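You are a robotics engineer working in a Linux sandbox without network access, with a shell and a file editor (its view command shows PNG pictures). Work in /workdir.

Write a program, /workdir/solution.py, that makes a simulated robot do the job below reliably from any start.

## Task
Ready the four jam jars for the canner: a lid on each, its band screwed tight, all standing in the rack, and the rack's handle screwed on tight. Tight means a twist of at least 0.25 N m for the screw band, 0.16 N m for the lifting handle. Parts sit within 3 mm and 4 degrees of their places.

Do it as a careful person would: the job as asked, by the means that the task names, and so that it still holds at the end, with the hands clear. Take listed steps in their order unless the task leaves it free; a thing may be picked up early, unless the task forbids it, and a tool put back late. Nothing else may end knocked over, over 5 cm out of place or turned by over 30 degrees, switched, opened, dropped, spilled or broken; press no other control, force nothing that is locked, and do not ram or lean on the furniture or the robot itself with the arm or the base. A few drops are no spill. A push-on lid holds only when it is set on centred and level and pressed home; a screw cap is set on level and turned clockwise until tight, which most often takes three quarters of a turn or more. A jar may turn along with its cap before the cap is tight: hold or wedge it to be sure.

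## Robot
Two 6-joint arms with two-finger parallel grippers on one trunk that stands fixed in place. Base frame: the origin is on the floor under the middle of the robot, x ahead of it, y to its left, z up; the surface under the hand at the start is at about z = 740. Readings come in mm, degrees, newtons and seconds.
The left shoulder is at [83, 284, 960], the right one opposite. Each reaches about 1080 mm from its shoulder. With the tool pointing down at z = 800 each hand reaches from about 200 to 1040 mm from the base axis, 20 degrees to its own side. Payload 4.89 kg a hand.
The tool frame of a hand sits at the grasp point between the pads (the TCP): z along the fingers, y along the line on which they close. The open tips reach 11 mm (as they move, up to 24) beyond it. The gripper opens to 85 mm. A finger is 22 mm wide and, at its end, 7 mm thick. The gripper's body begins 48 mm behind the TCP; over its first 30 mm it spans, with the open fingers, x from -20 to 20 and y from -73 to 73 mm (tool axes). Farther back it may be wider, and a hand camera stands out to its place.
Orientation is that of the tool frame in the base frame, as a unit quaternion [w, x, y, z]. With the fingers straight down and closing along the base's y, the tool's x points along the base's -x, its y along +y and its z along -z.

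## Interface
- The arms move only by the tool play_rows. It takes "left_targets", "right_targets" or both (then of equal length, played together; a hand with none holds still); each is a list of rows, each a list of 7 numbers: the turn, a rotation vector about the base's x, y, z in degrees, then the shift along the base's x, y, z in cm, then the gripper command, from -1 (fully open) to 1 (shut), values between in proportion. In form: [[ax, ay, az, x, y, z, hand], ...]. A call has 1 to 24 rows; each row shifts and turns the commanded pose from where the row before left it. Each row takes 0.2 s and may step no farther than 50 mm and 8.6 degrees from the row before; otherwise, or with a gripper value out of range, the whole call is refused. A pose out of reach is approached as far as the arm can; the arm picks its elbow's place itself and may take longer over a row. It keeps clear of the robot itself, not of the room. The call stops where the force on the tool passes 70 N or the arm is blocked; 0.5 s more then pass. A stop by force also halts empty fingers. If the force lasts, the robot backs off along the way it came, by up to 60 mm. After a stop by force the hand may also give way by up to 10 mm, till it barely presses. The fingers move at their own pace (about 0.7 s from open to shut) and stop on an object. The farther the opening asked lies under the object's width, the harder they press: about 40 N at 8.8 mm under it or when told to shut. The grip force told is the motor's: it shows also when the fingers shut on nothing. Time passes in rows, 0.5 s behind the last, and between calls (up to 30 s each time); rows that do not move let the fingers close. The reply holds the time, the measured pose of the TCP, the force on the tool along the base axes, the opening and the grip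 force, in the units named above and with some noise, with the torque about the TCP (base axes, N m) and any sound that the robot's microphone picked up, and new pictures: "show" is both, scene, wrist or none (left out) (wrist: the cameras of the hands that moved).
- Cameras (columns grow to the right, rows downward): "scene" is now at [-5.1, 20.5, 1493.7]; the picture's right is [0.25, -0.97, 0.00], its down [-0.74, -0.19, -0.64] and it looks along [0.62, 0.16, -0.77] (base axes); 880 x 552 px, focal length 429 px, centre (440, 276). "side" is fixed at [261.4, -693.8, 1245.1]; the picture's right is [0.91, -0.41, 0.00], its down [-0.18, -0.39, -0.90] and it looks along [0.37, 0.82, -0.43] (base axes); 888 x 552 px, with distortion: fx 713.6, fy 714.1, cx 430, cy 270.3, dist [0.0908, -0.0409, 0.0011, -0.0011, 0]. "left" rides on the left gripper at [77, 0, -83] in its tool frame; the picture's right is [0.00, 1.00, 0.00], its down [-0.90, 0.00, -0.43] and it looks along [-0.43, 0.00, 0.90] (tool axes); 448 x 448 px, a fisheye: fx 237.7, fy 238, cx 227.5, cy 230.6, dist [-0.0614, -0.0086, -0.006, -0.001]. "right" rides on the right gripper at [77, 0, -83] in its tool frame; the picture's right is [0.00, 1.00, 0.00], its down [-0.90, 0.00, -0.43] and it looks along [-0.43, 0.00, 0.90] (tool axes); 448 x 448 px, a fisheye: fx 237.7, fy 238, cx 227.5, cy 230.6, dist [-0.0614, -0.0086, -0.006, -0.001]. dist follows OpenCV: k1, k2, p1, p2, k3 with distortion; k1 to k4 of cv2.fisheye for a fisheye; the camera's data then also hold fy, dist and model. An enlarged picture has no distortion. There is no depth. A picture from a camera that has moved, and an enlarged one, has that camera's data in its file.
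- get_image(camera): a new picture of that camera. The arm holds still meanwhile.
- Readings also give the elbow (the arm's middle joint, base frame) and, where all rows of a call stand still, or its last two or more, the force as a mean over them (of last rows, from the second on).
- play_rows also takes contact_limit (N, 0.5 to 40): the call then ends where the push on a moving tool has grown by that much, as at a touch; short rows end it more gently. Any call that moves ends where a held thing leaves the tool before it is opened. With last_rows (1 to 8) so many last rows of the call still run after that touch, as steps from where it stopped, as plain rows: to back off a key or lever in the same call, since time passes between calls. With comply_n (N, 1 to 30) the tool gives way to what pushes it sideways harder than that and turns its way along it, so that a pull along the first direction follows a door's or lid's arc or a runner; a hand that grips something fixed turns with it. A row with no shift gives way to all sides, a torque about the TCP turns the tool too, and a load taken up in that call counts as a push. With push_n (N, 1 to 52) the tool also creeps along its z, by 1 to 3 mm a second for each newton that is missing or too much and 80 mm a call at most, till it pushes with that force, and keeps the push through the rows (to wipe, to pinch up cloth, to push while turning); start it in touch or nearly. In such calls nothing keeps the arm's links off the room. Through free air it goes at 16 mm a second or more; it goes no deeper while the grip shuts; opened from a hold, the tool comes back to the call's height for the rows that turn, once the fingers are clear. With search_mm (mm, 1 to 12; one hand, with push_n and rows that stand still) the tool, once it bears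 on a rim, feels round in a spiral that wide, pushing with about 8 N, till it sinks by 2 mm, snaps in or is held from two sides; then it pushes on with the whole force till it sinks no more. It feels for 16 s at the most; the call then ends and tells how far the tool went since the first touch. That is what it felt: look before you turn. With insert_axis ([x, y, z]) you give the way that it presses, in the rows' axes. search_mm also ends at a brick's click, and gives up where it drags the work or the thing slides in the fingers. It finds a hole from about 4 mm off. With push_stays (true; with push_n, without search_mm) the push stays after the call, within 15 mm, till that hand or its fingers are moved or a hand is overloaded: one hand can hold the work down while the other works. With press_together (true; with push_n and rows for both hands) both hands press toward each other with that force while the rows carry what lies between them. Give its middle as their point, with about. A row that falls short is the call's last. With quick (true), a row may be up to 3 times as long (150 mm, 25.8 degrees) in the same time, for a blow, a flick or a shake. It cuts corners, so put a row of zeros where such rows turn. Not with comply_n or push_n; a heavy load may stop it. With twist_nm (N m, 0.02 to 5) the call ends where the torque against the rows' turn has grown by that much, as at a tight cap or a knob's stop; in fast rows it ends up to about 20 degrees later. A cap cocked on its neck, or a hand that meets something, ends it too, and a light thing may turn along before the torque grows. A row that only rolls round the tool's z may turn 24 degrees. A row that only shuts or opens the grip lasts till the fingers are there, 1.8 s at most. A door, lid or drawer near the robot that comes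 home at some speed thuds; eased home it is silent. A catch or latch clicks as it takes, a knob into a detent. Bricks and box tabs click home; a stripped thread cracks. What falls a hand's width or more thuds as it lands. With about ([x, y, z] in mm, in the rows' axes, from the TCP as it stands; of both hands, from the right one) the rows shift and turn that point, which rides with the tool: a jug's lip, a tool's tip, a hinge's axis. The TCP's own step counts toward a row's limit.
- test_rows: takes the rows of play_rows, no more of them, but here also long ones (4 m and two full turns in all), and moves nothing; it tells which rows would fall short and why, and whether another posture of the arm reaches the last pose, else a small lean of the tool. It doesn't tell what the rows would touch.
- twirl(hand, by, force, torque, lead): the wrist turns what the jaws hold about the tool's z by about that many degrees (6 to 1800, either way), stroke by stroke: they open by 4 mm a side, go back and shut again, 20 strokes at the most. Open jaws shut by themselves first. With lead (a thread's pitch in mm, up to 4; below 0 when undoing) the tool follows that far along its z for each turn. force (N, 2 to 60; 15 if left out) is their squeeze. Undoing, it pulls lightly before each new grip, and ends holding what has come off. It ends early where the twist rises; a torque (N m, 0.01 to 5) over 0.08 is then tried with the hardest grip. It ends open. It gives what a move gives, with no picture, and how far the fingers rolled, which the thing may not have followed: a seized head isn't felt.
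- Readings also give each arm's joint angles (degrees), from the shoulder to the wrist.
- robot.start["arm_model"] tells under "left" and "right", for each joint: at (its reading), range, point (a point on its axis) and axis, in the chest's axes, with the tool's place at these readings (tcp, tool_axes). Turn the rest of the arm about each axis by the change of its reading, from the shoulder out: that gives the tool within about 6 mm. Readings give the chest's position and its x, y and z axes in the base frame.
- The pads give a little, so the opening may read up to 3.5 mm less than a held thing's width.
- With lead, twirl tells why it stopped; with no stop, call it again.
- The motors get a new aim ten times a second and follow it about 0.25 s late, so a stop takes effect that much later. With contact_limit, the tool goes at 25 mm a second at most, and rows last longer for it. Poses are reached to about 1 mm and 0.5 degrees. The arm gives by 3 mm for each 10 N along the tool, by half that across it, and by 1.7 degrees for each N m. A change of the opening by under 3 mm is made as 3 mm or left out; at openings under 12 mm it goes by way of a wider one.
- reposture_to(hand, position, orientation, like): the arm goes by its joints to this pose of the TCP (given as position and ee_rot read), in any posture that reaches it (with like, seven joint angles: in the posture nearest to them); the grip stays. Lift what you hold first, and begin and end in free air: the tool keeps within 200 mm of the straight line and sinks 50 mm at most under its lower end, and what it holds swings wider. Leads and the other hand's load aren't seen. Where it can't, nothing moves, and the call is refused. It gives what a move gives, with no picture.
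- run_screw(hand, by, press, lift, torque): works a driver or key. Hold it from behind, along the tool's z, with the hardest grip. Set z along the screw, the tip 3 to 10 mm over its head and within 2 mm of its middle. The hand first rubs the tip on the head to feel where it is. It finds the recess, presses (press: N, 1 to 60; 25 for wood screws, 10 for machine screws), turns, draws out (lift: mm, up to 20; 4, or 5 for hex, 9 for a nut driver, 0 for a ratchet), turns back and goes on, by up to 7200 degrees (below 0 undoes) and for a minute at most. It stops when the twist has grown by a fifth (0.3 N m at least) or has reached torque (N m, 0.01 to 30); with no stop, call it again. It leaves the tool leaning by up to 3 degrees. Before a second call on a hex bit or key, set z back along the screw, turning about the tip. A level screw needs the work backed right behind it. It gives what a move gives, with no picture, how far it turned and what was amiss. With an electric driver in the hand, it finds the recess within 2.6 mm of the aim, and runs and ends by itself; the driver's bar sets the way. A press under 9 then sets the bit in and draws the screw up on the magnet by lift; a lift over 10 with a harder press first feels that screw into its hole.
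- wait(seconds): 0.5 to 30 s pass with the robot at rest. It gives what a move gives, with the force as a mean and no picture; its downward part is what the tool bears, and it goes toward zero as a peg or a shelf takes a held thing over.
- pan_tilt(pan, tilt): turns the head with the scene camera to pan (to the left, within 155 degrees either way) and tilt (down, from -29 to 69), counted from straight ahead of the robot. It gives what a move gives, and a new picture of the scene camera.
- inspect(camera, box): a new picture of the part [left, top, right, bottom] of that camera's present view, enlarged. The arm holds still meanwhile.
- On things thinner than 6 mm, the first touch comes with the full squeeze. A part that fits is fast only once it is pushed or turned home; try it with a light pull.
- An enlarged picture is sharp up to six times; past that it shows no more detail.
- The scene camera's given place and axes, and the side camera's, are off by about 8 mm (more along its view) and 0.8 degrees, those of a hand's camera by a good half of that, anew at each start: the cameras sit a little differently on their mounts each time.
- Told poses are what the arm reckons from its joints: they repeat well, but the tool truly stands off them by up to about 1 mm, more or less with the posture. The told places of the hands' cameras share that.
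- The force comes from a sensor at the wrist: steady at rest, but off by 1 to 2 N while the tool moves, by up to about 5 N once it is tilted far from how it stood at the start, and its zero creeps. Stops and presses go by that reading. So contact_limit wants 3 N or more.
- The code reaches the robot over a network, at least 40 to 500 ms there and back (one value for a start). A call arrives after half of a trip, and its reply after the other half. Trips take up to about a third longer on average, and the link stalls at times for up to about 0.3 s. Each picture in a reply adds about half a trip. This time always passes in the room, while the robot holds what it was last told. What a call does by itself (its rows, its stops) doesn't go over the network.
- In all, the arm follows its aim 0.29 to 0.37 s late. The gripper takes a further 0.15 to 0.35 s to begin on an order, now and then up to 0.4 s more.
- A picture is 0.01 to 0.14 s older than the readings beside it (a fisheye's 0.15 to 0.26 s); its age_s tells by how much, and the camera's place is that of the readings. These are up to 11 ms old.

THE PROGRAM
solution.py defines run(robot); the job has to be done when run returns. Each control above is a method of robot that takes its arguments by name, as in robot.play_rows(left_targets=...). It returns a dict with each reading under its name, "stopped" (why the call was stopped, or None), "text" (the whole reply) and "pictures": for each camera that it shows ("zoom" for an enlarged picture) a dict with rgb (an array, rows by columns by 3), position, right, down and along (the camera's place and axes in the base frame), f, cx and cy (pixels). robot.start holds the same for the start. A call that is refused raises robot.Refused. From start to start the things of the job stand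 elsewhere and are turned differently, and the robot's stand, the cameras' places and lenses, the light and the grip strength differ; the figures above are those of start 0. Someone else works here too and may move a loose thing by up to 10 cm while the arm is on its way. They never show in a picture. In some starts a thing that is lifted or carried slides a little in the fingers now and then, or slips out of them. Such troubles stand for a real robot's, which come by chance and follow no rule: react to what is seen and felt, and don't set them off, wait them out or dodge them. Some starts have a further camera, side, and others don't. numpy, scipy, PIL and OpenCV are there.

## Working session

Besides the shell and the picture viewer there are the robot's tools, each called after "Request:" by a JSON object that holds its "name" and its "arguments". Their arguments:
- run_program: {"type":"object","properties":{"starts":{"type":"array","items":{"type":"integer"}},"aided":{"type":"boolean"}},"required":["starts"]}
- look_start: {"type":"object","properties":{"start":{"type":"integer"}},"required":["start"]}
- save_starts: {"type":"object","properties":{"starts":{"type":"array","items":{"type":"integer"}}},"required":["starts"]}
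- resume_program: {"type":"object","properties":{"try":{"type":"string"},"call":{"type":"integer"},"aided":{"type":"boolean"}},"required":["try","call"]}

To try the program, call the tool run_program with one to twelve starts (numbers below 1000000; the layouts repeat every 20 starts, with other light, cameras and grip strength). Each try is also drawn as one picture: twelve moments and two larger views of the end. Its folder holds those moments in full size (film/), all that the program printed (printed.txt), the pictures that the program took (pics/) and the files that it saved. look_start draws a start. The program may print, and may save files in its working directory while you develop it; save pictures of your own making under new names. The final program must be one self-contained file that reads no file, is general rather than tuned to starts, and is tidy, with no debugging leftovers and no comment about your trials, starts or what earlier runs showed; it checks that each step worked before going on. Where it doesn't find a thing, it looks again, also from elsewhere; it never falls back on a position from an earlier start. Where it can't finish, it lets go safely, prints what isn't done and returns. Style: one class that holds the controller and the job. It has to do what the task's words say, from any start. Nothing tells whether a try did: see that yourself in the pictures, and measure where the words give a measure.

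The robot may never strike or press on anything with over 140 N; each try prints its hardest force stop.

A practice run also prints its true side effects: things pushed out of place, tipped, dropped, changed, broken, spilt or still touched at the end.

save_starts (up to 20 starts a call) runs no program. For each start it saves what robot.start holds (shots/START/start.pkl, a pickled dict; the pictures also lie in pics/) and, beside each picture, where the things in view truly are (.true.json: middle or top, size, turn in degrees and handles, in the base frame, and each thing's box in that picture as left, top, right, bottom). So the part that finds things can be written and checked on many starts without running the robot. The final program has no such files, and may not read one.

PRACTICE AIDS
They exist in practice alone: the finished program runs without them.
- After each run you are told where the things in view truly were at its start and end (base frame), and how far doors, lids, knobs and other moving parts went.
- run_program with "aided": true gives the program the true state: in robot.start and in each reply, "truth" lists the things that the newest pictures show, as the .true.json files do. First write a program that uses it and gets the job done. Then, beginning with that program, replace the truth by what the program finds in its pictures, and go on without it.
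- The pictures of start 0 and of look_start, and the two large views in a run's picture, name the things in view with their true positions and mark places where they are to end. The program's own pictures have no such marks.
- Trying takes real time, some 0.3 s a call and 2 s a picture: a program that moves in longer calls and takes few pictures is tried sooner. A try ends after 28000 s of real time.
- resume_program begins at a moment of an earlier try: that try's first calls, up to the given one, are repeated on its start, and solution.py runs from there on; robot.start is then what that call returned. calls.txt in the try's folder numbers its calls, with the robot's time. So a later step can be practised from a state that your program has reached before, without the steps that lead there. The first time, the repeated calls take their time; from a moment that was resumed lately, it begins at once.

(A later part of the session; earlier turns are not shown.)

```bash
cd /workdir && cat dev/p6.py
```

```text
# ---------------------------------------------------------------- the controller and the job

SURVEYS = [{"left": [(540, 430, 1030), (760, 470, 1080)], "right": [(540, -170, 1030), (760, -130, 1080)]},
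           {"left": [(400, 330, 1000), (660, 200, 1020)], "right": [(400, -130, 1000), (640, -400, 1020)]}]
LEAST_MATCH = dict(rack=0.6, closed=0.6, banded=0.6, lidded=0.7, jar=0.65, lid=0.9, band=0.8, handle=0.5)
THREADS = {"band": Record(pitch=4.0, depth=6.0, push=10, snug=0.13, tight=0.52),
           "handle": Record(pitch=1.25, depth=3.5, push=8, snug=0.09, tight=0.34)}
NAMES = dict(jar="a jar has no lid", lidded="a jar has no band", banded="a band is not tight")


class Canner:
    """Drives the two arms through the job. A step that goes wrong raises RuntimeError."""

    def __init__(self, robot):
        self.robot = robot
        self.readings = dict(robot.start)
        self.opening = dict.fromkeys(HANDS, 85.0)
        self.load = dict.fromkeys(HANDS)
        self.fix = dict.fromkeys(HANDS, np.zeros(6))
        self.wood = dict.fromkeys(HANDS)
        self.room = Record(floor=np.full((1, 1), TABLE + BOARD), space=np.full((1, 1, 1), 999.0))
        self.calibrated = self.handle_tight = False
        self.wanted = dict(rack=1, closed=0, banded=0, lidded=0, jar=4, lid=4, band=4, handle=1)
        self.things, self.posts, self.blocked = [], [], []
        self.station = None

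    # ------------------------------------------------------------ moving

    def call(self, control, **arguments):
        reply = getattr(self.robot, control)(**arguments)
        self.readings.update(reply)
        return reply

    def tool(self, hand, readings=None):
        readings = readings or self.readings
        w, x, y, z = readings[hand + "_ee_rot"]
        return frame(readings[hand + "_position"], Rotation.from_quat([x, y, z, w]).as_matrix())

    def width(self, hand):
        return self.readings[hand + "_grip_width"]

    def play(self, hand, moves, **options):
        """Play moves of a turn and a shift each. True if a limit among the options ended them."""
        fingers = 1 - 2 * self.opening[hand] / 85
        rows = [[*map(float, move[:3]), *(float(mm) / 10 for mm in move[3:]), fingers] for move in moves]
        for first in range(0, len(rows), 24):
            stopped = self.call("play_rows", **{hand + "_targets": rows[first:first + 24]}, **options)["stopped"]
            load = self.load[hand]
            if load and self.width(hand) < load.grip.width - 5:
                self.load[hand] = None
                raise RuntimeError(f"the {load.kind} slipped out of the {hand} hand")
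            if stopped and not ("contact_limit" in options or "twist_nm" in options):
                raise RuntimeError(stopped)
            if stopped:
                return True
        return False

    def follow(self, hand, path, rest=0, **options):
        turns = Rotation.from_matrix(path.axes[1:] @ path.axes[:-1].transpose(0, 2, 1)).as_rotvec(degrees=True)
        moves = np.hstack([turns, np.diff(path.place, axis=0)])
        return self.play(hand, np.vstack([moves, np.zeros((rest, 6))]), **options)

    def line(self, hand, goal, step, **options):
        start = self.tool(hand)
        return self.follow(hand, joined(start, blend(start, goal, step)), **options)

    def settle(self, hand, goal):
        """Take out what is left between the tool and its goal, in free air."""
        for _ in range(2):
            tool = self.tool(hand)
            if (np.linalg.norm(goal.place - tool.place) > 0.45
                    or np.linalg.norm(turn_vector(goal.axes @ tool.axes.T)) > 0.35):
                self.line(hand, goal, 8)

    def roll(self, hand, angle):
        """Turn the tool on the spot, counterclockwise as seen from above."""
        count = int(1 + abs(angle) / 22)
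        move = [*(-self.tool(hand).axes[:, 2] * angle / count), 0, 0, 0]
        self.play(hand, [move] * count + [np.zeros(6)] * 2)

    def grip(self, hand, opening):
        self.opening[hand] = min(opening, 85.0)
        self.play(hand, np.zeros((1, 6)))

    def obstacles(self, *without):
        return [thing for thing in self.things + self.posts if not any(thing is other for other in without)]

    def gaps(self, hand, tools):
        """The clearance of the hand, its load and its arm at these poses."""
        load = self.load[hand]
        points = hull(self.width(hand)) if load else hull(self.width(hand), self.opening[hand])
        if load:
            points = np.vstack([np.pad(np.vstack(rims(load)), ((0, 0), (0, 1)), constant_values=3), points])
        return clearance(hand, tools, points, self.room, self.obstacles(), self.tool(OTHER[hand]))

    def travel(self, hand, goal):
        """Go to a pose by the first route that keeps well clear of everything."""
        best, best_slack = None, -12
        for path in routes(hand, self.tool(hand), goal):
            arm = posture(hand, path)
            if arm.margin.min() < -4 or np.abs(np.diff(arm.roll, prepend=arm.roll[0])).max() > 45:
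                continue
            gaps = self.gaps(hand, path)
            run = np.cumsum(np.linalg.norm(np.diff(path.place, axis=0, prepend=path.place[:1]), axis=1))
            need = np.minimum(22, np.minimum(gaps[0] + 0.3 * np.maximum(run - 50, 0),
                                             gaps[-1] + 0.3 * np.maximum(run[-1] - run - 50, 0)))
            slack = (gaps - need).min() if gaps.min() > min(2, gaps[0] - 1, gaps[-1] - 1) else -99
            if slack > best_slack:
                best, best_slack = path, slack
            if slack > -1.5:
                break
        if best is None:
            raise RuntimeError(f"the {hand} hand has no free way")
        if len(best.place) > 1:
            self.follow(hand, best, rest=2)
        if np.linalg.norm(self.tool(hand).place - goal.place) > 6:
            raise RuntimeError(f"the {hand} hand fell short")

    def hover(self, hand, tool):
        """Go to this pose, or to the nearest one above it or towards the arm that is free."""
        inward = unit((shoulder(hand) - tool.place) * [1, 1, 0])
        steps = np.array([pull * inward + lift * UP for pull in (0, 25, 50, 90, 140, -30, -70) for lift in (0, 30, 70, 130)])
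        tools = shifted(tool, steps[np.argsort(np.linalg.norm(steps, axis=1))])
        free = (self.gaps(hand, tools) > 12) & (posture(hand, tools).margin > 0)
        if not free.any():
            raise RuntimeError(f"the {hand} hand has no room to look")
        self.travel(hand, one_of(tools, np.argmax(free)))

    def park(self, hand):
        if np.linalg.norm(self.tool(hand).place - parking(hand).place) > 10:
            self.travel(hand, parking(hand))

    # ------------------------------------------------------------ looking

    def all(self, *kinds):
        return [thing for thing in self.things if thing.kind in kinds]

    def carried(self, hand):
        """The pose of the hand's load in the base frame."""
        tool, load = self.tool(hand), self.load[hand]
        return pose(load.kind, tool.place + tool.axes @ load.centre, tool.axes @ load.axis)

    def picture(self, hand):
        picture = self.call("get_image", camera=hand)["pictures"][hand]
        return make_view(picture, hand, self.tool(hand), self.width(hand), self.fix[hand])

    def zoom(self, hand, thing, behind=(), grow=14):
        """An enlarged picture of a thing; where it lies behind the other things given is left out."""
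        then, now = self.tool(hand, self.robot.start), self.tool(hand)
        lens = camera(self.robot.start["pictures"][hand], self.fix[hand])
        if thing.kind == "rack":
            points = thing.centre + 1.45 * RACK_HALF * heading(np.arange(0, 360, 20))
        else:
            points = np.vstack(rims(thing, grow))
        pixels = project(lens, then.place + (points - now.place) @ now.axes @ then.axes.T)
        middle, half = (pixels.max(0) + pixels.min(0)) / 2, np.ptp(pixels, axis=0).max() / 2
        box = np.clip([middle - half, middle + half], 0, lens.size).astype(int)
        if np.diff(box, axis=0).min() < 30:
            raise RuntimeError(f"the {thing.kind} is out of sight")
        picture = self.call("inspect", camera=hand, box=box.ravel().tolist())["pictures"]["zoom"]
        return make_view(picture, hand, self.tool(hand), self.width(hand), self.fix[hand], self.wood[hand],
                         [points for other in behind for points in rims(other, 2)])

    def look(self, hand, thing):
        """Bring a thing's pose up to date from where the hand stands; a tilted one takes two views."""
        behind = [self.carried(hand)] if self.load[hand] else []
        if thing.kind == "rack":
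            behind += [other for other in self.all(*JARS, "handle") if level_distance(other.centre, thing.centre) < 130]
        views = [self.zoom(hand, thing, behind)]
        found = locate(thing, views)
        if np.linalg.norm(found.centre - thing.centre) > 6 or found.score < LEAST_MATCH[thing.kind]:
            found = max(found, locate(recognise(thing, views, as_it_is=9), views), key=lambda fit: fit.score)
        if found.kind != "rack" and angle_between(found.axis, UP) > 0.1 and not self.load[hand]:
            tool = self.tool(hand)
            asides = shifted(tool, np.outer([50, -50], tool.axes[:, 1]))
            gaps = self.gaps(hand, asides)
            if gaps.max() > 12:
                self.travel(hand, one_of(asides, np.argmax(gaps)))
                found = locate(found, views + [self.zoom(hand, found)])
        if found.score < LEAST_MATCH[thing.kind]:
            raise RuntimeError(f"the {thing.kind} is not where it was")
        thing.centre, thing.axis = found.centre, found.axis

    def look_at_load(self, hand):
        """See whether the load has slid or swung between the fingers."""
        tool, load, expected = self.tool(hand), self.load[hand], self.carried(hand)
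        views, (x, y, z) = [self.zoom(hand, expected)], tool.axes.T
        swing = y * (0.6 if load.kind == "handle" else 1.5)
        pivot = load.grip.height * expected.axis
        ways = np.array([[*x, 0, 0, 0], [*z, 0, 0, 0], [*np.cross(pivot, np.radians(swing)), *swing]])
        found = max((search(expected, views, ways, spread, 0.5) for spread in (2.5, 7)), key=lambda fit: fit.score)
        clear = found.score > 0.35
        found = snap(found, views, ways, (1.5, 1.0, 0.7))
        if clear and (np.linalg.norm(found.centre - expected.centre) > 1.2
                      or angle_between(found.axis, expected.axis) > 1.7 * np.linalg.norm(swing)):
            load.centre, load.axis = (found.centre - tool.place) @ tool.axes, found.axis @ tool.axes

    def turn_and_look(self, hand, place, take):
        """What the function takes at three rolls of the hand over a place."""
        outward = np.degrees(np.arctan2(*(place - shoulder(hand))[1::-1])) + 10 * SIDE[hand]
        way = 1 if posture(hand, self.tool(hand)).roll * SIDE[hand] < 0 else -1
        self.hover(hand, frame(place, down(outward - 115 * way)))
        taken = [take()]
        for _ in range(2):
            self.roll(hand, 115 * way)
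            taken.append(take())
        return taken

    def calibrate(self, hand, views):
        """Find how a hand's camera truly sits on its mount by rolling it over the lids."""
        lids = lids_on_posts(views)
        if not lids:
            raise RuntimeError("no lid is in sight")
        self.park(OTHER[hand])
        nearest = min(lids, key=lambda lid: level_distance(lid.centre, shoulder(hand)))
        wide, close = zip(*self.turn_and_look(hand, nearest.centre + 225 * UP,
                                              lambda: (self.picture(hand), self.zoom(hand, nearest, grow=24))))
        close += tuple(self.turn_and_look(hand, nearest.centre + 140 * UP, lambda: self.zoom(hand, nearest, grow=24)))
        groups = [lid_edges(nearest, close)] + [lid_edges(lid, wide) for lid in lids]
        if len(groups[0].edges) < 4:
            raise RuntimeError("the lid is not where it was")
        self.fix[hand] = calibrate(groups)

    def take_stock(self):
        """Look over the whole table and find every thing of the job."""
        views, known = [], self.things
        for survey in SURVEYS:
            for hand in HANDS:
                self.park(OTHER[hand])
                self.opening[hand] = 85.0
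                for place in survey[hand]:
                    views += self.turn_and_look(hand, np.array(place, float), lambda: self.picture(hand))
                self.wood[hand] = np.median([view.wood for view in views if view.hand == hand], 0)
            if not self.calibrated:
                self.room = map_room(views)
                for hand in ("right", "left"):
                    self.calibrate(hand, views)
                for view in views:
                    mount(view, self.fix[view.hand])
                self.room, self.calibrated = map_room(views), True
            self.things = identify(views, self.room, self.wanted, known)
            if not self.missing():
                break
        for whole, parts in (("banded", ("lidded", "band")), ("lidded", ("jar", "lid"))):
            if whole in self.missing():
                self.recount([whole], parts)
                self.things = identify(views, self.room, self.wanted, self.things)
        self.posts = self.posts or [pose("post", [*lid.centre[:2], TABLE + 26]) for lid in self.all("lid")
                                    if lid.centre[2] > TABLE + 20]

    def missing(self):
        return [kind for kind, count in self.wanted.items() if len(self.all(kind)) < count]

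    def recount(self, old, new):
        for kind in old:
            self.wanted[kind] -= 1
        for kind in new:
            self.wanted[kind] += 1

    # ------------------------------------------------------------ picking and placing

    def plan(self, thing, goals, support=None, hands=HANDS):
        """The best hand and grasp with which the thing can be picked up and put on one of the goals."""
        plans = []
        for hand in hands:
            now = self.tool(hand)
            for rank, grip in enumerate(GRIPS[thing.kind][:1 if support and thing.kind == "handle" else None]):
                tools, worth = rate(hand, thing, grip, self.room, self.obstacles(thing, support))
                if worth.max() < 0:
                    continue
                worth -= 0.012 * np.abs(posture(hand, tools).roll - posture(hand, now).roll).reshape(worth.shape)
                for tried in self.blocked:
                    same = (level_distance(tools.place, tried.place) < 25) & (np.abs(tools.axes[..., 1] @ tried.axes[:, 1]) > 0.8)
                    worth -= 8 * same.reshape(worth.shape)
                puts = np.max([rate(hand, goal, grip, self.room, self.obstacles(thing, support))[1] for goal in goals], (0, 2))
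                total = np.where((worth > 0) & (puts[:, None] > 0), worth + 0.5 * puts[:, None], -1)
                index = np.argmax(total)
< truncated lines 279-340 >
...put on, and the tool's pose there."""
        options = []
        for goal in goals:
            tools, worth = rate(hand, goal, self.load[hand].grip, self.room, self.obstacles(support))
            worth = worth[0] - 0.012 * np.abs(posture(hand, tools).roll - posture(hand, self.tool(hand)).roll)
            options.append((worth.max(), goal, one_of(tools, np.argmax(worth))))
        worth, goal, tool = max(options, key=lambda option: option[0])
        if worth < 0:
            raise RuntimeError(f"there is no room to put the {goal.kind} down")
        return goal, tool

    def lower(self, hand, goal, tool, above, past):
        """Lower the load onto its goal until it touches; how far above the goal that was."""
        load = self.load[hand]
        axes = align(tool.axes @ load.axis, goal.axis) @ tool.axes
        seat = frame(goal.centre - axes @ load.centre, axes)
        self.travel(hand, shifted(seat, above * UP))
        self.settle(hand, shifted(seat, above * UP))
        self.line(hand, shifted(seat, -past * UP), 2.5, contact_limit=7 if load.kind in JARS else 4)
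        return self.tool(hand).place[2] - seat.place[2]

    def leave(self, hand, goal):
        """Let go of the load at its goal and see how it has come to rest."""
        grip = self.load[hand].grip
        self.things.append(goal)
        self.back_out(hand, grip)
        self.opening[hand] = 85.0
        self.hover(hand, shifted(self.tool(hand), -65 * self.tool(hand).axes[:, 2]))
        self.look(hand, goal)

    def put_down(self, hand, goals):
        """Put the load on the table at one of the goals."""
        goal, tool = self.aim(hand, goals)
        if goal.kind in ("handle", "lid", "band"):
            self.hover(hand, shifted(tool, 40 * UP))
            self.look_at_load(hand)
        self.lower(hand, goal, tool, 25, 12)
        self.leave(hand, goal)

    def resting_places(self, kind, without=None, lying=False):
        """Poses for a thing on free spots of the table, away from the station."""
        spots = free_spots(self.room, self.obstacles(without))
        if self.station is not None:
            spots.sort(key=lambda spot: -min(level_distance(spot, self.station), 170))
        axes = heading(np.arange(0, 360, 90)) if lying else [UP]
        return [pose(kind, spot + lowest(kind, axis) * UP, axis) for spot in spots[:1 if lying else 3] for axis in axes]

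    def set_aside(self, things):
        """Move one of the things to a free spot, where it is easier to take: upright if that can be done."""
        for lying in (False, True):
            for thing in things:
                goals = self.resting_places(thing.kind, thing, lying)
                hand = goals and (not lying or thing.kind in JARS + ("handle",)) and self.fetch([thing], goals)
                if hand:
                    return self.put_down(hand, goals)
        raise RuntimeError(f"no {things[0].kind} can be reached")

    def bring(self, things, support, goals):
        """Fetch one of the things and hold it over its goal on the support, which is looked at anew.

        Gives the hand, the goal and the tool's pose there; None if a thing had to be set aside first.
        """
        hand = self.fetch(things, goals(), support)
        if not hand:
            return self.set_aside(things)
        goal, tool = self.aim(hand, goals(), support)
        lift = 110 if support.kind == "rack" else 45
        self.hover(hand, shifted(tool, lift * UP - 48 * unit(tool.axes[:, 0] * [1, 1, 0])))
        self.look(hand, support)
        if angle_between(support.axis, UP) > 5 and support.kind != "rack":
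            raise RuntimeError("the jar does not stand upright")
        self.look_at_load(hand)
        return hand, min(goals(), key=lambda other: level_distance(other.centre, goal.centre)), tool

    # ------------------------------------------------------------ screwing

    def twist(self, hand):
        return self.readings[hand + "_moment"][2]

    def screw(self, hand, part, grip, start, sweep):
        """Turn what the hand grips clockwise, stroke by stroke, until it is tight; it ends let go."""
        thread, turned, snug = THREADS[part.kind], 0.0, False
        while turned < 360 * thread.depth / thread.pitch + 900:
            zero, twist, first = self.twist(hand), 0.0, posture(hand, self.tool(hand)).roll
            left = sweep
            while left > 2 and twist < thread.tight:
                about = ((part.centre - self.tool(hand).place) * [1, 1, 0]).tolist()
                if snug:
                    self.play(hand, [[0, 0, -1, 0, 0, 0]] * (4 if twist < 0.5 * thread.tight else 2),
                              push_n=thread.push, about=about)
                else:
                    count = int(1 + left / 8)
                    snug = self.play(hand, [[0, 0, -left / count, 0, 0, 0]] * count, push_n=thread.push,
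                                     twist_nm=thread.snug, about=about)
                twist = self.twist(hand) - zero
                left = sweep - abs(posture(hand, self.tool(hand)).roll - first)
            self.load[hand] = None
            if twist >= thread.tight:
                return self.back_out(hand, grip)
            turned, snug = turned + sweep - left, snug and twist > 0.5 * thread.snug
            self.grip(hand, grip.width + 12)
            self.roll(hand, sweep - left)
            self.settle(hand, shifted(start, -min(turned / 360 * thread.pitch, thread.depth) * UP))
            self.shut(hand, grip)
        raise RuntimeError(f"the {part.kind} does not get tight")

    def take_to_screw(self, hand, part, support):
        """Look at a part that sits on its thread, take it where the stroke is widest, and screw it tight."""
        grip = GRIPS[part.kind][0]

        def stroke():
            upright = pose(part.kind, part.centre)
            start, sweep = widest_sweep(hand, upright, grip, self.room, self.obstacles(part, support), self.tool(OTHER[hand]))
            if sweep < 40:
                raise RuntimeError(f"there is no room to turn the {part.kind}")
            return start, sweep

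        self.opening[hand] = 85.0
        self.view_point(hand, grip, stroke()[0])
        self.look(hand, part)
        start, sweep = stroke()
        self.close_on(hand, grip, start)
        self.screw(hand, part, grip, start, sweep)

    # ------------------------------------------------------------ the steps of the job

    def to_station(self, jars):
        """Stand one of the jars where both hands can work on it."""
        others = self.obstacles(*jars) if len(jars) == 1 else self.obstacles()
        spots = ([] if self.station is None else [self.station]) + free_spots(self.room, others)
        goals = (pose(jars[0].kind, spot + 41 * UP) for spot in spots
                 if all(level_distance(spot, other.centre) > 100 for other in others))
        goal = next((goal for goal in goals if plan_hold(goal, self.room, others)), None)
        if not goal:
            raise RuntimeError("there is no room to work on a jar")
        self.station = goal.centre - 41 * UP
        hand = self.fetch(jars, [goal])
        if hand:
            self.put_down(hand, [goal])
        else:
            self.set_aside(jars)

    def put_on(self, jar, kind, height, becomes):
        """Set a lid or a band on the jar."""
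        parts = self.all(kind)
        parts = [part for part in parts if np.linalg.norm(part.centre - jar.centre - height * UP) < 35] or parts
        brought = self.bring(parts, jar, lambda: [pose(kind, jar.centre + height * UP)])
        if not brought:
            return
        hand, goal, tool = brought
        self.lower(hand, goal, tool, 12 if kind == "lid" else 18, 2)
        self.leave(hand, goal)
        offset = goal.centre - jar.centre - height * UP
        if np.hypot(*offset[:2]) < 2.5 and abs(offset[2]) < 3.5 and angle_between(goal.axis, UP) < 5:
            self.things = [thing for thing in self.things if thing is not goal]
            self.recount([jar.kind, kind], [becomes])
            jar.kind = becomes

    def tighten(self, jar):
        """One hand holds the jar from the side while the other screws its band down."""
        hold = plan_hold(jar, self.room, self.obstacles(jar))
        if not hold:
            return self.to_station([jar])
        holder, worker = hold.hand, OTHER[hold.hand]
        self.park(worker)
        self.opening[holder] = 85.0
        self.view_point(holder, HOLD, hold.tool)
        self.look(holder, jar)
        self.close_on(holder, HOLD, one_of(grasps(pose("jar", jar.centre), HOLD, [hold.lean], [hold.roll]), 0))
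        band = pose("band", jar.centre + BAND_REST * UP)
        self.take_to_screw(worker, band, jar)
        self.opening[worker] = 85.0
        self.hover(worker, shifted(self.tool(worker), 65 * UP))
        band.centre[2] = jar.centre[2] + BAND_SEAT
        self.look(worker, band)
        self.back_out(holder, HOLD)
        if band.centre[2] > jar.centre[2] + BAND_SEAT + 3 or angle_between(band.axis, UP) > 4:
            raise RuntimeError("the band is stuck before its seat")
        self.recount(["banded"], ["closed"])
        jar.kind = "closed"
        jar.centre[:2] = band.centre[:2]

    def racked(self, jar):
        return angle_between(jar.axis, UP) < 12 and any(
            np.linalg.norm(ring_places(rack) - jar.centre, axis=1).min() < 12 for rack in self.all("rack"))

    def to_rack(self, jars, rack):
        def goals():
            return [pose("closed", place) for place in ring_places(rack)
                    if not any(self.racked(jar) and level_distance(jar.centre, place) < 30 for jar in self.all("closed"))]

        brought = self.bring(jars, rack, goals)
        if brought:
            hand, goal, tool = brought
            if self.lower(hand, goal, tool, 36, 6) > 10:
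                raise RuntimeError("the jar does not go into its ring")
            self.leave(hand, goal)

    def fit_handle(self, handle, rack):
        """Set the handle on the rack's stud and screw it tight."""
        def goals():
            return [pose("handle", rack.centre + HANDLE_REST * UP)]

        grip = GRIPS["handle"][0]
        if angle_between(handle.axis, UP) > 12:
            return self.set_aside([handle])
        if level_distance(handle.centre, rack.centre) < 15:
            hand = min(HANDS, key=lambda hand: level_distance(rack.centre, shoulder(hand)))
            self.park(OTHER[hand])
            self.take_to_screw(hand, handle, rack)
        else:
            brought = self.bring([handle], rack, goals)
            if not brought:
                return
            hand, handle, _ = brought
            start, sweep = widest_sweep(hand, handle, grip, self.room, self.obstacles(), self.tool(OTHER[hand]))
            if self.lower(hand, handle, start, 20, 3) > 4:
                self.play(hand, np.zeros((2, 6)), push_n=8, search_mm=4)
            if self.carried(hand).centre[2] > handle.centre[2] + 4:
                raise RuntimeError("the handle does not go onto the stud")
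            self.things.append(handle)
            self.screw(hand, handle, grip, start, sweep)
        self.opening[hand] = 85.0
        self.hover(hand, shifted(self.tool(hand), 65 * UP))
        handle.centre[2] = rack.centre[2] + HANDLE_SEAT
        self.look(hand, handle)
        if np.linalg.norm(handle.centre - rack.centre - HANDLE_SEAT * UP) > 4:
            raise RuntimeError("the handle is not on its seat")
        self.handle_tight = True

    def step(self):
        """Do the next thing that the job needs; False when nothing is left that can be done."""
        rack, handles = next(iter(self.all("rack")), None), self.all("handle")
        on_rack = [thing for thing in self.all("jar", "handle", "band", "lid") if rack
                   and min(distance_to(rack, points).min() for points in rims(thing)) < 6
                   and not (thing.kind == "handle" and level_distance(thing.centre, rack.centre) < 15
                            and angle_between(thing.axis, UP) < 12)]
        loose = [jar for jar in self.all("closed") if not self.racked(jar)]
        ready = [jar for jar in self.all("jar") if self.station is not None
                 and level_distance(jar.centre, self.station) < 25 and angle_between(jar.axis, UP) < 10]
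        if on_rack:
            self.set_aside(on_rack)
        elif loose and rack:
            self.to_rack(loose, rack)
        elif self.all("banded"):
            self.tighten(self.all("banded")[0])
        elif self.all("lidded") and self.all("band"):
            self.put_on(self.all("lidded")[0], "band", BAND_REST, "banded")
        elif ready and self.all("lid"):
            self.put_on(ready[0], "lid", LID_SEAT, "lidded")
        elif self.all("jar") and self.all("lid"):
            self.to_station(self.all("jar"))
        elif handles and rack and not self.handle_tight:
            self.fit_handle(handles[0], rack)
        else:
            return False
        return True

    def let_go(self, hand):
        """Put down or release whatever the hand has, and draw it back."""
        load, tool = self.load[hand], self.tool(hand)
        if load:
            self.line(hand, shifted(tool, 30 * UP), 9)
            lying = abs(load.grip.leans[0]) > 80 or load.grip.leans[0] < -50
            self.put_down(hand, self.resting_places(load.kind, lying=lying))
        elif tool.place[2] < TABLE + 170:
            self.grip(hand, max(self.opening[hand], self.width(hand) + 12))
            self.line(hand, shifted(tool, -60 * tool.axes[:, 2]), 10, contact_limit=15)

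    def clear_hands(self):
        for action in (self.let_go, self.park):
            for hand in sorted(HANDS, key=lambda hand: self.tool(hand).axes[2, 2]):
                action(hand)

    def undone(self):
        notes = [NAMES[kind] for kind in NAMES for _ in range(self.wanted[kind])]
        count = sum(self.racked(jar) for jar in self.all("closed"))
        notes += [f"only {count} of the jars stand closed in the rack"] * (count < 4)
        return notes + ["the handle is not screwed on"] * (not self.handle_tight)

    def work(self):
        """Work step by step; after a trouble, free the hands, look the table over and go on."""
        steps = 0
        for attempt in range(12):
            try:
                if attempt:
                    self.clear_hands()
                self.take_stock()
                while steps < 70 and self.step():
                    steps += 1
                if steps >= 70 or not self.undone() or self.missing():
                    break
            except (RuntimeError, self.robot.Refused) as trouble:
                print("Trouble:", trouble)
        try:
            self.clear_hands()
        except (RuntimeError, self.robot.Refused) as trouble:
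            print("Trouble:", trouble)
        print("Not done: " + "; ".join(self.undone()) if self.undone() else "The jars are ready for the canner.")


def run(robot):
    Canner(robot).work()
```

```bash
cd /workdir && sed -n 276,345p dev/p6.py; cat dev/hook.py
```

```text
                puts = np.max([rate(hand, goal, grip, self.room, self.obstacles(thing, support))[1] for goal in goals], (0, 2))
                total = np.where((worth > 0) & (puts[:, None] > 0), worth + 0.5 * puts[:, None], -1)
                index = np.argmax(total)
                if total.max() > 0:
                    plans.append(Record(thing=thing, hand=hand, grip=grip, lean=grip.leans[index // len(ROLLS)],
                                        tool=one_of(tools, index),
                                        worth=total.max() - 9 * min(rank, 1) - 0.004 * level_distance(thing.centre, shoulder(hand))))
        return max(plans, key=lambda plan: plan.worth, default=None)

    def close_on(self, hand, grip, tool):
        """Feel the way in with open fingers and shut them on a thing of the grip's width."""
        self.opening[hand] = grip.width + 14
        before = shifted(tool, -grip.back * tool.axes[:, 2])
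        self.travel(hand, before)
        self.settle(hand, before)
        if self.line(hand, tool, 5, contact_limit=6) and np.linalg.norm(self.tool(hand).place - tool.place) > 2:
            self.blocked.append(tool)
            raise RuntimeError(f"the {hand} hand met something on its way in")
        self.settle(hand, tool)
        self.shut(hand, grip)

    def shut(self, hand, grip):
        self.grip(hand, grip.shut)
        if not -3.5 < self.width(hand) - grip.width < 2.5:
            raise RuntimeError(f"the {hand} hand closed to {self.width(hand)} mm, not {grip.width}")

    def back_out(self, hand, grip):
        """Open the fingers and draw them out from round the thing."""
        self.load[hand] = None
        self.grip(hand, grip.width + 12)
        tool = self.tool(hand)
        self.line(hand, shifted(tool, -grip.back * tool.axes[:, 2]), 14)

    def view_point(self, hand, grip, tool):
        self.hover(hand, shifted(tool, -(grip.back + 65) * tool.axes[:, 2]))

    def fetch(self, things, goals, support=None):
        """Pick up one of the things so that it can go on a goal; the hand that has it, or None."""
        plans = [self.plan(thing, goals, support) for thing in things]
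        plan = max(filter(None, plans), key=lambda plan: plan.worth, default=None)
        if not plan:
            return None
        hand, thing = plan.hand, plan.thing
        self.park(OTHER[hand])
        self.opening[hand] = 85.0
        for _ in range(3):
            self.view_point(hand, plan.grip, plan.tool)
            self.look(hand, thing)
            seen_from, plan = plan.tool, self.plan(thing, goals, support, [hand])
            if not plan:
                return None
            if (np.linalg.norm(plan.tool.place - seen_from.place) < 15
                    and np.linalg.norm(turn_vector(plan.tool.axes @ seen_from.axes.T)) < 50):
                break
        self.close_on(hand, plan.grip, plan.tool)
        tool = self.tool(hand)
        self.things = [other for other in self.things if other is not thing]
        self.load[hand] = pose(thing.kind, (thing.centre - tool.place) @ tool.axes * [1, 0, 1],
                               thing.axis @ tool.axes * [1, 0, 1])
        self.load[hand].grip = Record(**{**vars(plan.grip), "leans": np.array([plan.lean])})
        self.line(hand, shifted(tool, 35 * UP), 9)
        return hand

    def aim(self, hand, goals, support=None):
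        """The goal that the load can best be put on, and the tool's pose there."""
        options = []
        for goal in goals:
            tools, worth = rate(hand, goal, self.load[hand].grip, self.room, self.obstacles(support))
            worth = worth[0] - 0.012 * np.abs(posture(hand, tools).roll - posture(hand, self.tool(hand)).roll)
            options.append((worth.max(), goal, one_of(tools, np.argmax(worth))))


# ---- dev hook
import time as _time, pickle as _pickle, traceback as _tb
np.set_printoptions(precision=1, suppress=True, linewidth=220)
_K={'jam jar':JARS,'jar lid':('lid',),'screw band':('band',),'lifting handle':('handle',),'canning rack':('rack',)}
_META=[]; _N=[0]
def _d(t): return '%s%s t%.0f s%.2f'%(t.kind,t.centre,angle_between(t.axis,UP) if t.kind!='rack' else 0,t.score)
def _err(c,t):
    T=[x for x in c.readings.get('truth',[]) if t.kind in _K.get(x['name'],())]
    if not T: return ''
    x=min(T,key=lambda x:np.linalg.norm(np.array(x['centre'])-t.centre))
    return ' ERR%s/t%s'%(t.centre-x['centre']+16*UP*(t.kind=='rack'),x.get('tilt'))
def _p(c,*a): print('%4.0f #%d'%(c.readings['clock'],_N[0]),*a,flush=True)
def _wrap(name,after=None,before=None):
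    f=getattr(Canner,name)
    def g(c,*a,**k):
        if before: before(c,*a,**k)
        r=f(c,*a,**k)
        if after: after(c,r,*a,**k)
        return r
    setattr(Canner,name,g)
def _call(c,r,control,**k):
    _N[0]+=1
    if r.get('stopped') and 'asked' not in r['stopped']: _p(c,'   STOP',r['stopped'][:230])
    for l in r['text'].split('\n'):
        if 'sound' in l or 'heard' in l or 'thud' in l: _p(c,'   SOUND',l[:160])
_wrap('call',_call)
_loc=locate; _S=[]
def locate(t,v):
    r=_loc(t,v); _S.append(r); return r
def _look(c,r,h,t): _p(c,'  look',h[0],_d(_S[-1]),'d',t.centre-c._b,'n%d'%len(_S),_err(c,t))
def _blook(c,h,t): c._b=t.centre.copy(); _S.clear()
_wrap('look',_look,_blook)
def _zoom(c,v,h,t,behind=(),grow=14):
    _META.append(dict(n=_N[0],hand=h,thing=vars(t).copy(),tool=vars(c.tool(h)),width=c.width(h),fix=c.fix[h],wood=c.wood[h],behind=[vars(b).copy() for b in behind],pic={k:x for k,x in c.readings['pictures']['zoom'].items() if k!='rgb'},truth=c.readings.get('truth')))
_wrap('zoom',_zoom)
_snap=snap; _L=[]
def snap(*a):
    r=_snap(*a); _L[:]=[r]; return r
def _bl(c,h): c._e=c.carried(h)
def _al(c,r,h):
    R=c.tool(h).axes; f=_L[0]
    _p(c,'  load',h[0],f.kind,'fit',(f.centre-c._e.centre)@R,'%.1fdeg s%.2f'%(angle_between(f.axis,c._e.axis),f.score),'used' if np.abs(c.carried(h).centre-c._e.centre).max()>.01 else '',_err(c,c._e))
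_wrap('look_at_load',_al,_bl)
_wrap('lower',lambda c,r,h,g,*a:_p(c,'  lower',h[0],g.kind,'%.1f'%r,'F',c.readings[h+'_wrist_force'],'touch' if c.readings['stopped'] else 'NO TOUCH'))
_wrap('close_on',lambda c,r,h,g,t:_p(c,'  grip',h[0],'w',c.width(h),'tilt %.0f'%angle_between(t.axes[:,2],-UP),'off',(c.tool(h).place-t.place)@t.axes,'F',c.readings[h+'_wrist_force']))
_wrap('calibrate',lambda c,r,h,v:_p(c,'calib',h,c.fix[h].round(2).tolist()))
_wrap('take_stock',lambda c,r:_p(c,'stock','missing',c.missing(),'\n     '+'\n     '.join(_d(t) for t in c.things)))
for _n in ('to_station','put_on','tighten','to_rack','fit_handle','set_aside'):
    _wrap(_n,None,lambda c,*a,_n=_n:_p(c,_n.upper(),a[1] if _n=='put_on' else ''))
def _play(c,r,h,m,**k):
    if 'push_n' in k: _p(c,'    turn %.0f'%sum(x[2] for x in m),'roll %.0f'%posture(h,c.tool(h)).roll,'M',c.twist(h),'p',c.tool(h).place,'F',c.readings[h+'_wrist_force'],'stop' if r else '')
_wrap('play',_play)
_step=Canner.step
def _st(c):
    try: return _step(c)
    except RuntimeError as e:
        _p(c,'RAISED',[(x.name,x.lineno) for x in _tb.extract_tb(e.__traceback__) if x.name not in('g','_st')],[_d(s) for s in _S]); raise
Canner.step=_st
def run(robot):
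    c=Canner(robot); t0=_time.time()
    try: c.work()
    finally:
        _pickle.dump(_META,open('meta.pkl','wb')); print('real %.0f s, cpu %.0f, clock %.0f'%(_time.time()-t0,_time.process_time(),c.readings['clock']))
```

```bash
cd /workdir && cat dev/p0.py dev/p1.py dev/p2.py
```

```text
"""Ready four jam jars for the canner with two arms.

Each jar is stood on a free spot of the table, gets its lid and its band, is held by one hand
while the other screws the band tight, and is then stood in the rack. The rack's handle goes on
last. Everything is found with the hand cameras. Lengths are in mm, angles in degrees.
"""
from types import SimpleNamespace as Record

import cv2
import numpy as np
from scipy import ndimage
from scipy.optimize import least_squares
from scipy.spatial.transform import Rotation

TABLE = 740.0                       # height of the table top
BOARD = 9.0                         # thickness of the boards on it
UP = np.array([0.0, 0.0, 1.0])
DOWN = np.diag([-1.0, 1.0, -1.0])   # the tool with its fingers straight down
HANDS = ("left", "right")
OTHER = {"left": "right", "right": "left"}
SIDE = {"left": 1, "right": -1}


# ---------------------------------------------------------------- geometry

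def unit(v):
    v = np.asarray(v, float)
    return v / (np.linalg.norm(v, axis=-1, keepdims=True) + 1e-12)


def turn(vector):
    """The matrix of a rotation vector."""
    return Rotation.from_rotvec(vector, degrees=True).as_matrix()


def turn_vector(matrix):
    return Rotation.from_matrix(matrix).as_rotvec(degrees=True)


def angle_between(a, b):
    return np.degrees(np.arccos(np.clip(np.sum(unit(a) * unit(b), -1), -1, 1)))


def wrap(angle):
    return (angle + 180) % 360 - 180


def heading(angle):
    """Level unit vectors at these angles from the base's x."""
    a = np.radians(angle)
    return np.stack([np.cos(a), np.sin(a), np.zeros_like(a)], -1)


def across(axis):
    """Two unit vectors that make a right-handed frame with the axis; the first is level."""
    first = unit(np.cross(UP, axis) + [1e-6, 0, 0])
    return first, np.cross(axis, first)


def align(a, b):
    """The shortest rotation that takes direction a to direction b."""
    return turn(unit(np.cross(a, b)) * angle_between(a, b))


def down(yaw):
    return turn(UP * yaw) @ DOWN


def frame(place, axes):
    """One or many poses of a tool."""
    place = np.array(place, float)
    return Record(place=place, axes=np.broadcast_to(axes, place.shape + (3,)))


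def shifted(tool, step):
    return frame(tool.place + step, tool.axes)


def dot(a, b):
    return np.sum(a * b, -1)


def ramp(value, low, high):
    return np.clip((value - low) / (high - low), 0, 1)


def level_distance(a, b):
    return np.linalg.norm(np.asarray(a)[..., :2] - np.asarray(b)[..., :2], axis=-1)


# ---------------------------------------------------------------- the gripper's shape

def tip_reach(width):
    """How far the fingertips stand beyond the TCP at this opening."""
    return np.sqrt(57.15 ** 2 - (width / 2 - 5.4) ** 2) - 32.4


def gripper_boxes(width):
    """The hand as boxes (low corner, high corner) in its tool frame, fingers first."""
    tip, half = tip_reach(width), width / 2
    boxes = []
    for side in (-1, 1):
        for x, inner, outer, z0, z1 in ((11, half, half + 8, tip - 6, tip),
                                        (11, half, half + 15, tip - 39, tip - 6),
                                        (14, half + 4, half + 34, tip - 62, tip - 39)):
            y0, y1 = sorted((side * inner, side * outer))
            boxes.append(((-x, y0, z0), (x, y1, z1)))
    boxes += [((-19, -72, -96), (19, 72, -48)), ((-38, -38, -200), (38, 38, -96)),
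              ((-56, -16, -126), (-33, 16, -88)), ((38, -7, -133), (70, 7, -108)), ((64, -16, -122), (101, 16, -87))]
    return np.array(boxes, float)


def box_points(box, spacing):
    """Points on the faces of a box, its corners among them."""
    lines = [np.linspace(low, high, 2 + int((high - low) / spacing)) for low, high in box.T]
    points = np.stack(np.meshgrid(*lines), -1).reshape(-1, 3)
    return points[((points == box[0]) | (points == box[1])).any(1)]


# ---------------------------------------------------------------- pictures

def project(view, points):
    """Pixel columns and rows of points of the base frame."""
    v = (points - view.place) @ view.axes.T
    x, y, z = v[..., 0], v[..., 1], v[..., 2]
    if view.dist is None:
        scale = 1 / np.maximum(z, 1.0)
    else:
        radius = np.hypot(x, y) + 1e-9
        theta = np.minimum(np.arctan2(radius, z), 1.3)
        k, t = view.dist, theta * theta
        scale = theta * (1 + t * (k[0] + t * (k[1] + t * (k[2] + t * k[3])))) / radius
    return np.stack([x * scale, y * scale], -1) * view.focal + view.centre


def sample(image, pixels):
    """The image's values at these pixels; zero outside."""
    flat = pixels.reshape(-1, 2).astype(np.float32)
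    count = len(flat)
    flat = np.concatenate([flat, np.zeros((-count % 512, 2), np.float32)]).reshape(-1, 512, 2)
    values = cv2.remap(image, flat, None, cv2.INTER_LINEAR, borderMode=cv2.BORDER_CONSTANT)
    return values.reshape(-1, *image.shape[2:])[:count].reshape(pixels.shape[:-1] + image.shape[2:])


def mount(view, fix):
    """Correct the told place and axes of a view's camera by a turn and a shift in its own frame."""
    view.axes = turn(fix[:3]).T @ view.told_axes
    view.place = view.told_place + fix[3:] @ view.told_axes


def camera(picture, fix):
    """The geometry of a picture."""
    u, _, vt = np.linalg.svd(np.array([picture["right"], picture["down"], picture["along"]], float))
    view = Record(told_axes=u @ vt, told_place=np.array(picture["position"], float), size=picture["rgb"].shape[1::-1],
                  focal=np.array([picture["f"], picture.get("fy", picture["f"])]),
                  centre=np.array([picture["cx"], picture["cy"]]) - 0.5,
                  dist=np.array(picture["dist"]) if picture.get("model") == "fisheye" else None)
    mount(view, fix)
    return view


def make_view(picture, hand, tool, width, fix, wood=None, covers=()):
    """A hand camera's picture with its geometry, the part not covered by anything, and its colours."""
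    view = camera(picture, fix)
    view.hand, view.edges = hand, {}
    rgb = picture["rgb"].astype(np.float32)
    free = np.ones(rgb.shape[:2], np.uint8)
    if view.dist is not None:
        rows, columns = np.indices(free.shape)
        free[np.hypot(columns - view.centre[0], rows - view.centre[1]) > 0.93 * view.focal[0]] = 0
    covers = list(covers)
    for box in gripper_boxes(width)[:7] + np.array([[-1.5], [1.5]]):
        cuts = np.linspace(box[0, 1], box[1, 1], 2 + int((box[1, 1] - box[0, 1]) // 20))
        for box[0, 1], box[1, 1] in zip(cuts, cuts[1:]):
            covers.append(tool.place + box_points(box, 1000) @ tool.axes.T)
    for points in covers:
        pixels = np.clip(project(view, points), -9000, 9000)
        cv2.fillConvexPoly(free, cv2.convexHull(pixels.astype(np.int32)), 0)
    view.free = free.astype(np.float32)
    grain = max(0.7, view.focal[0] / 900)
    view.smooth = cv2.GaussianBlur(rgb, (0, 0), grain)
    light = np.log(view.smooth + 8)
    view.tones = np.dstack([light.mean(2), light[..., 0] - light[..., 2],
                            2 * light[..., 1] - light[..., 0] - light[..., 2]])
    if wood is None:
        tones = view.tones[free > 0]
        tones = tones[(tones[:, 1] > 0.2) & (np.abs(tones[:, 2]) < 0.2)]
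        wood = np.median(tones[tones[:, 0] >= np.median(tones[:, 0])], 0) if len(tones) else np.zeros(3)
    view.wood = wood
    bright, warm, hue = np.moveaxis(view.tones - wood.astype(np.float32), -1, 0)
    red, gold = ramp(-hue, 0.10, 0.30), ramp(hue, 0.05, 0.17) * ramp(warm, -0.25, -0.1)
    grey = ramp(-warm, 0.14, 0.26) * (1 - red) * (1 - gold)
    planes = dict(red=red, gold=gold, grey=grey, red_or_grey=np.maximum(red, grey), red_or_gold=np.maximum(red, gold),
                  white=grey * ramp(bright, -0.25, 0.05), dark=grey * ramp(-bright, 0.3, 0.65),
                  wood=(1 - red) * (1 - gold) * (1 - grey) * ramp(bright, -1.3, -0.9),
                  pale=ramp(-warm, -0.2, 0.03))
    view.colours = {name: (plane * view.free).astype(np.float32) for name, plane in planes.items()}
    return view


def vote(views, colour, points):
    """The share of the views that show this colour at each point; near views count for more."""
    total, weight = 0.0, 1e-9
    for view in views:
        pixels = project(view, points)
        nearness = (300 / np.linalg.norm(points - view.place, axis=-1)) ** 2
        total = total + nearness * sample(view.colours[colour], pixels)
        weight = weight + nearness * sample(view.free, pixels)
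    return total / (weight + 0.15)
```

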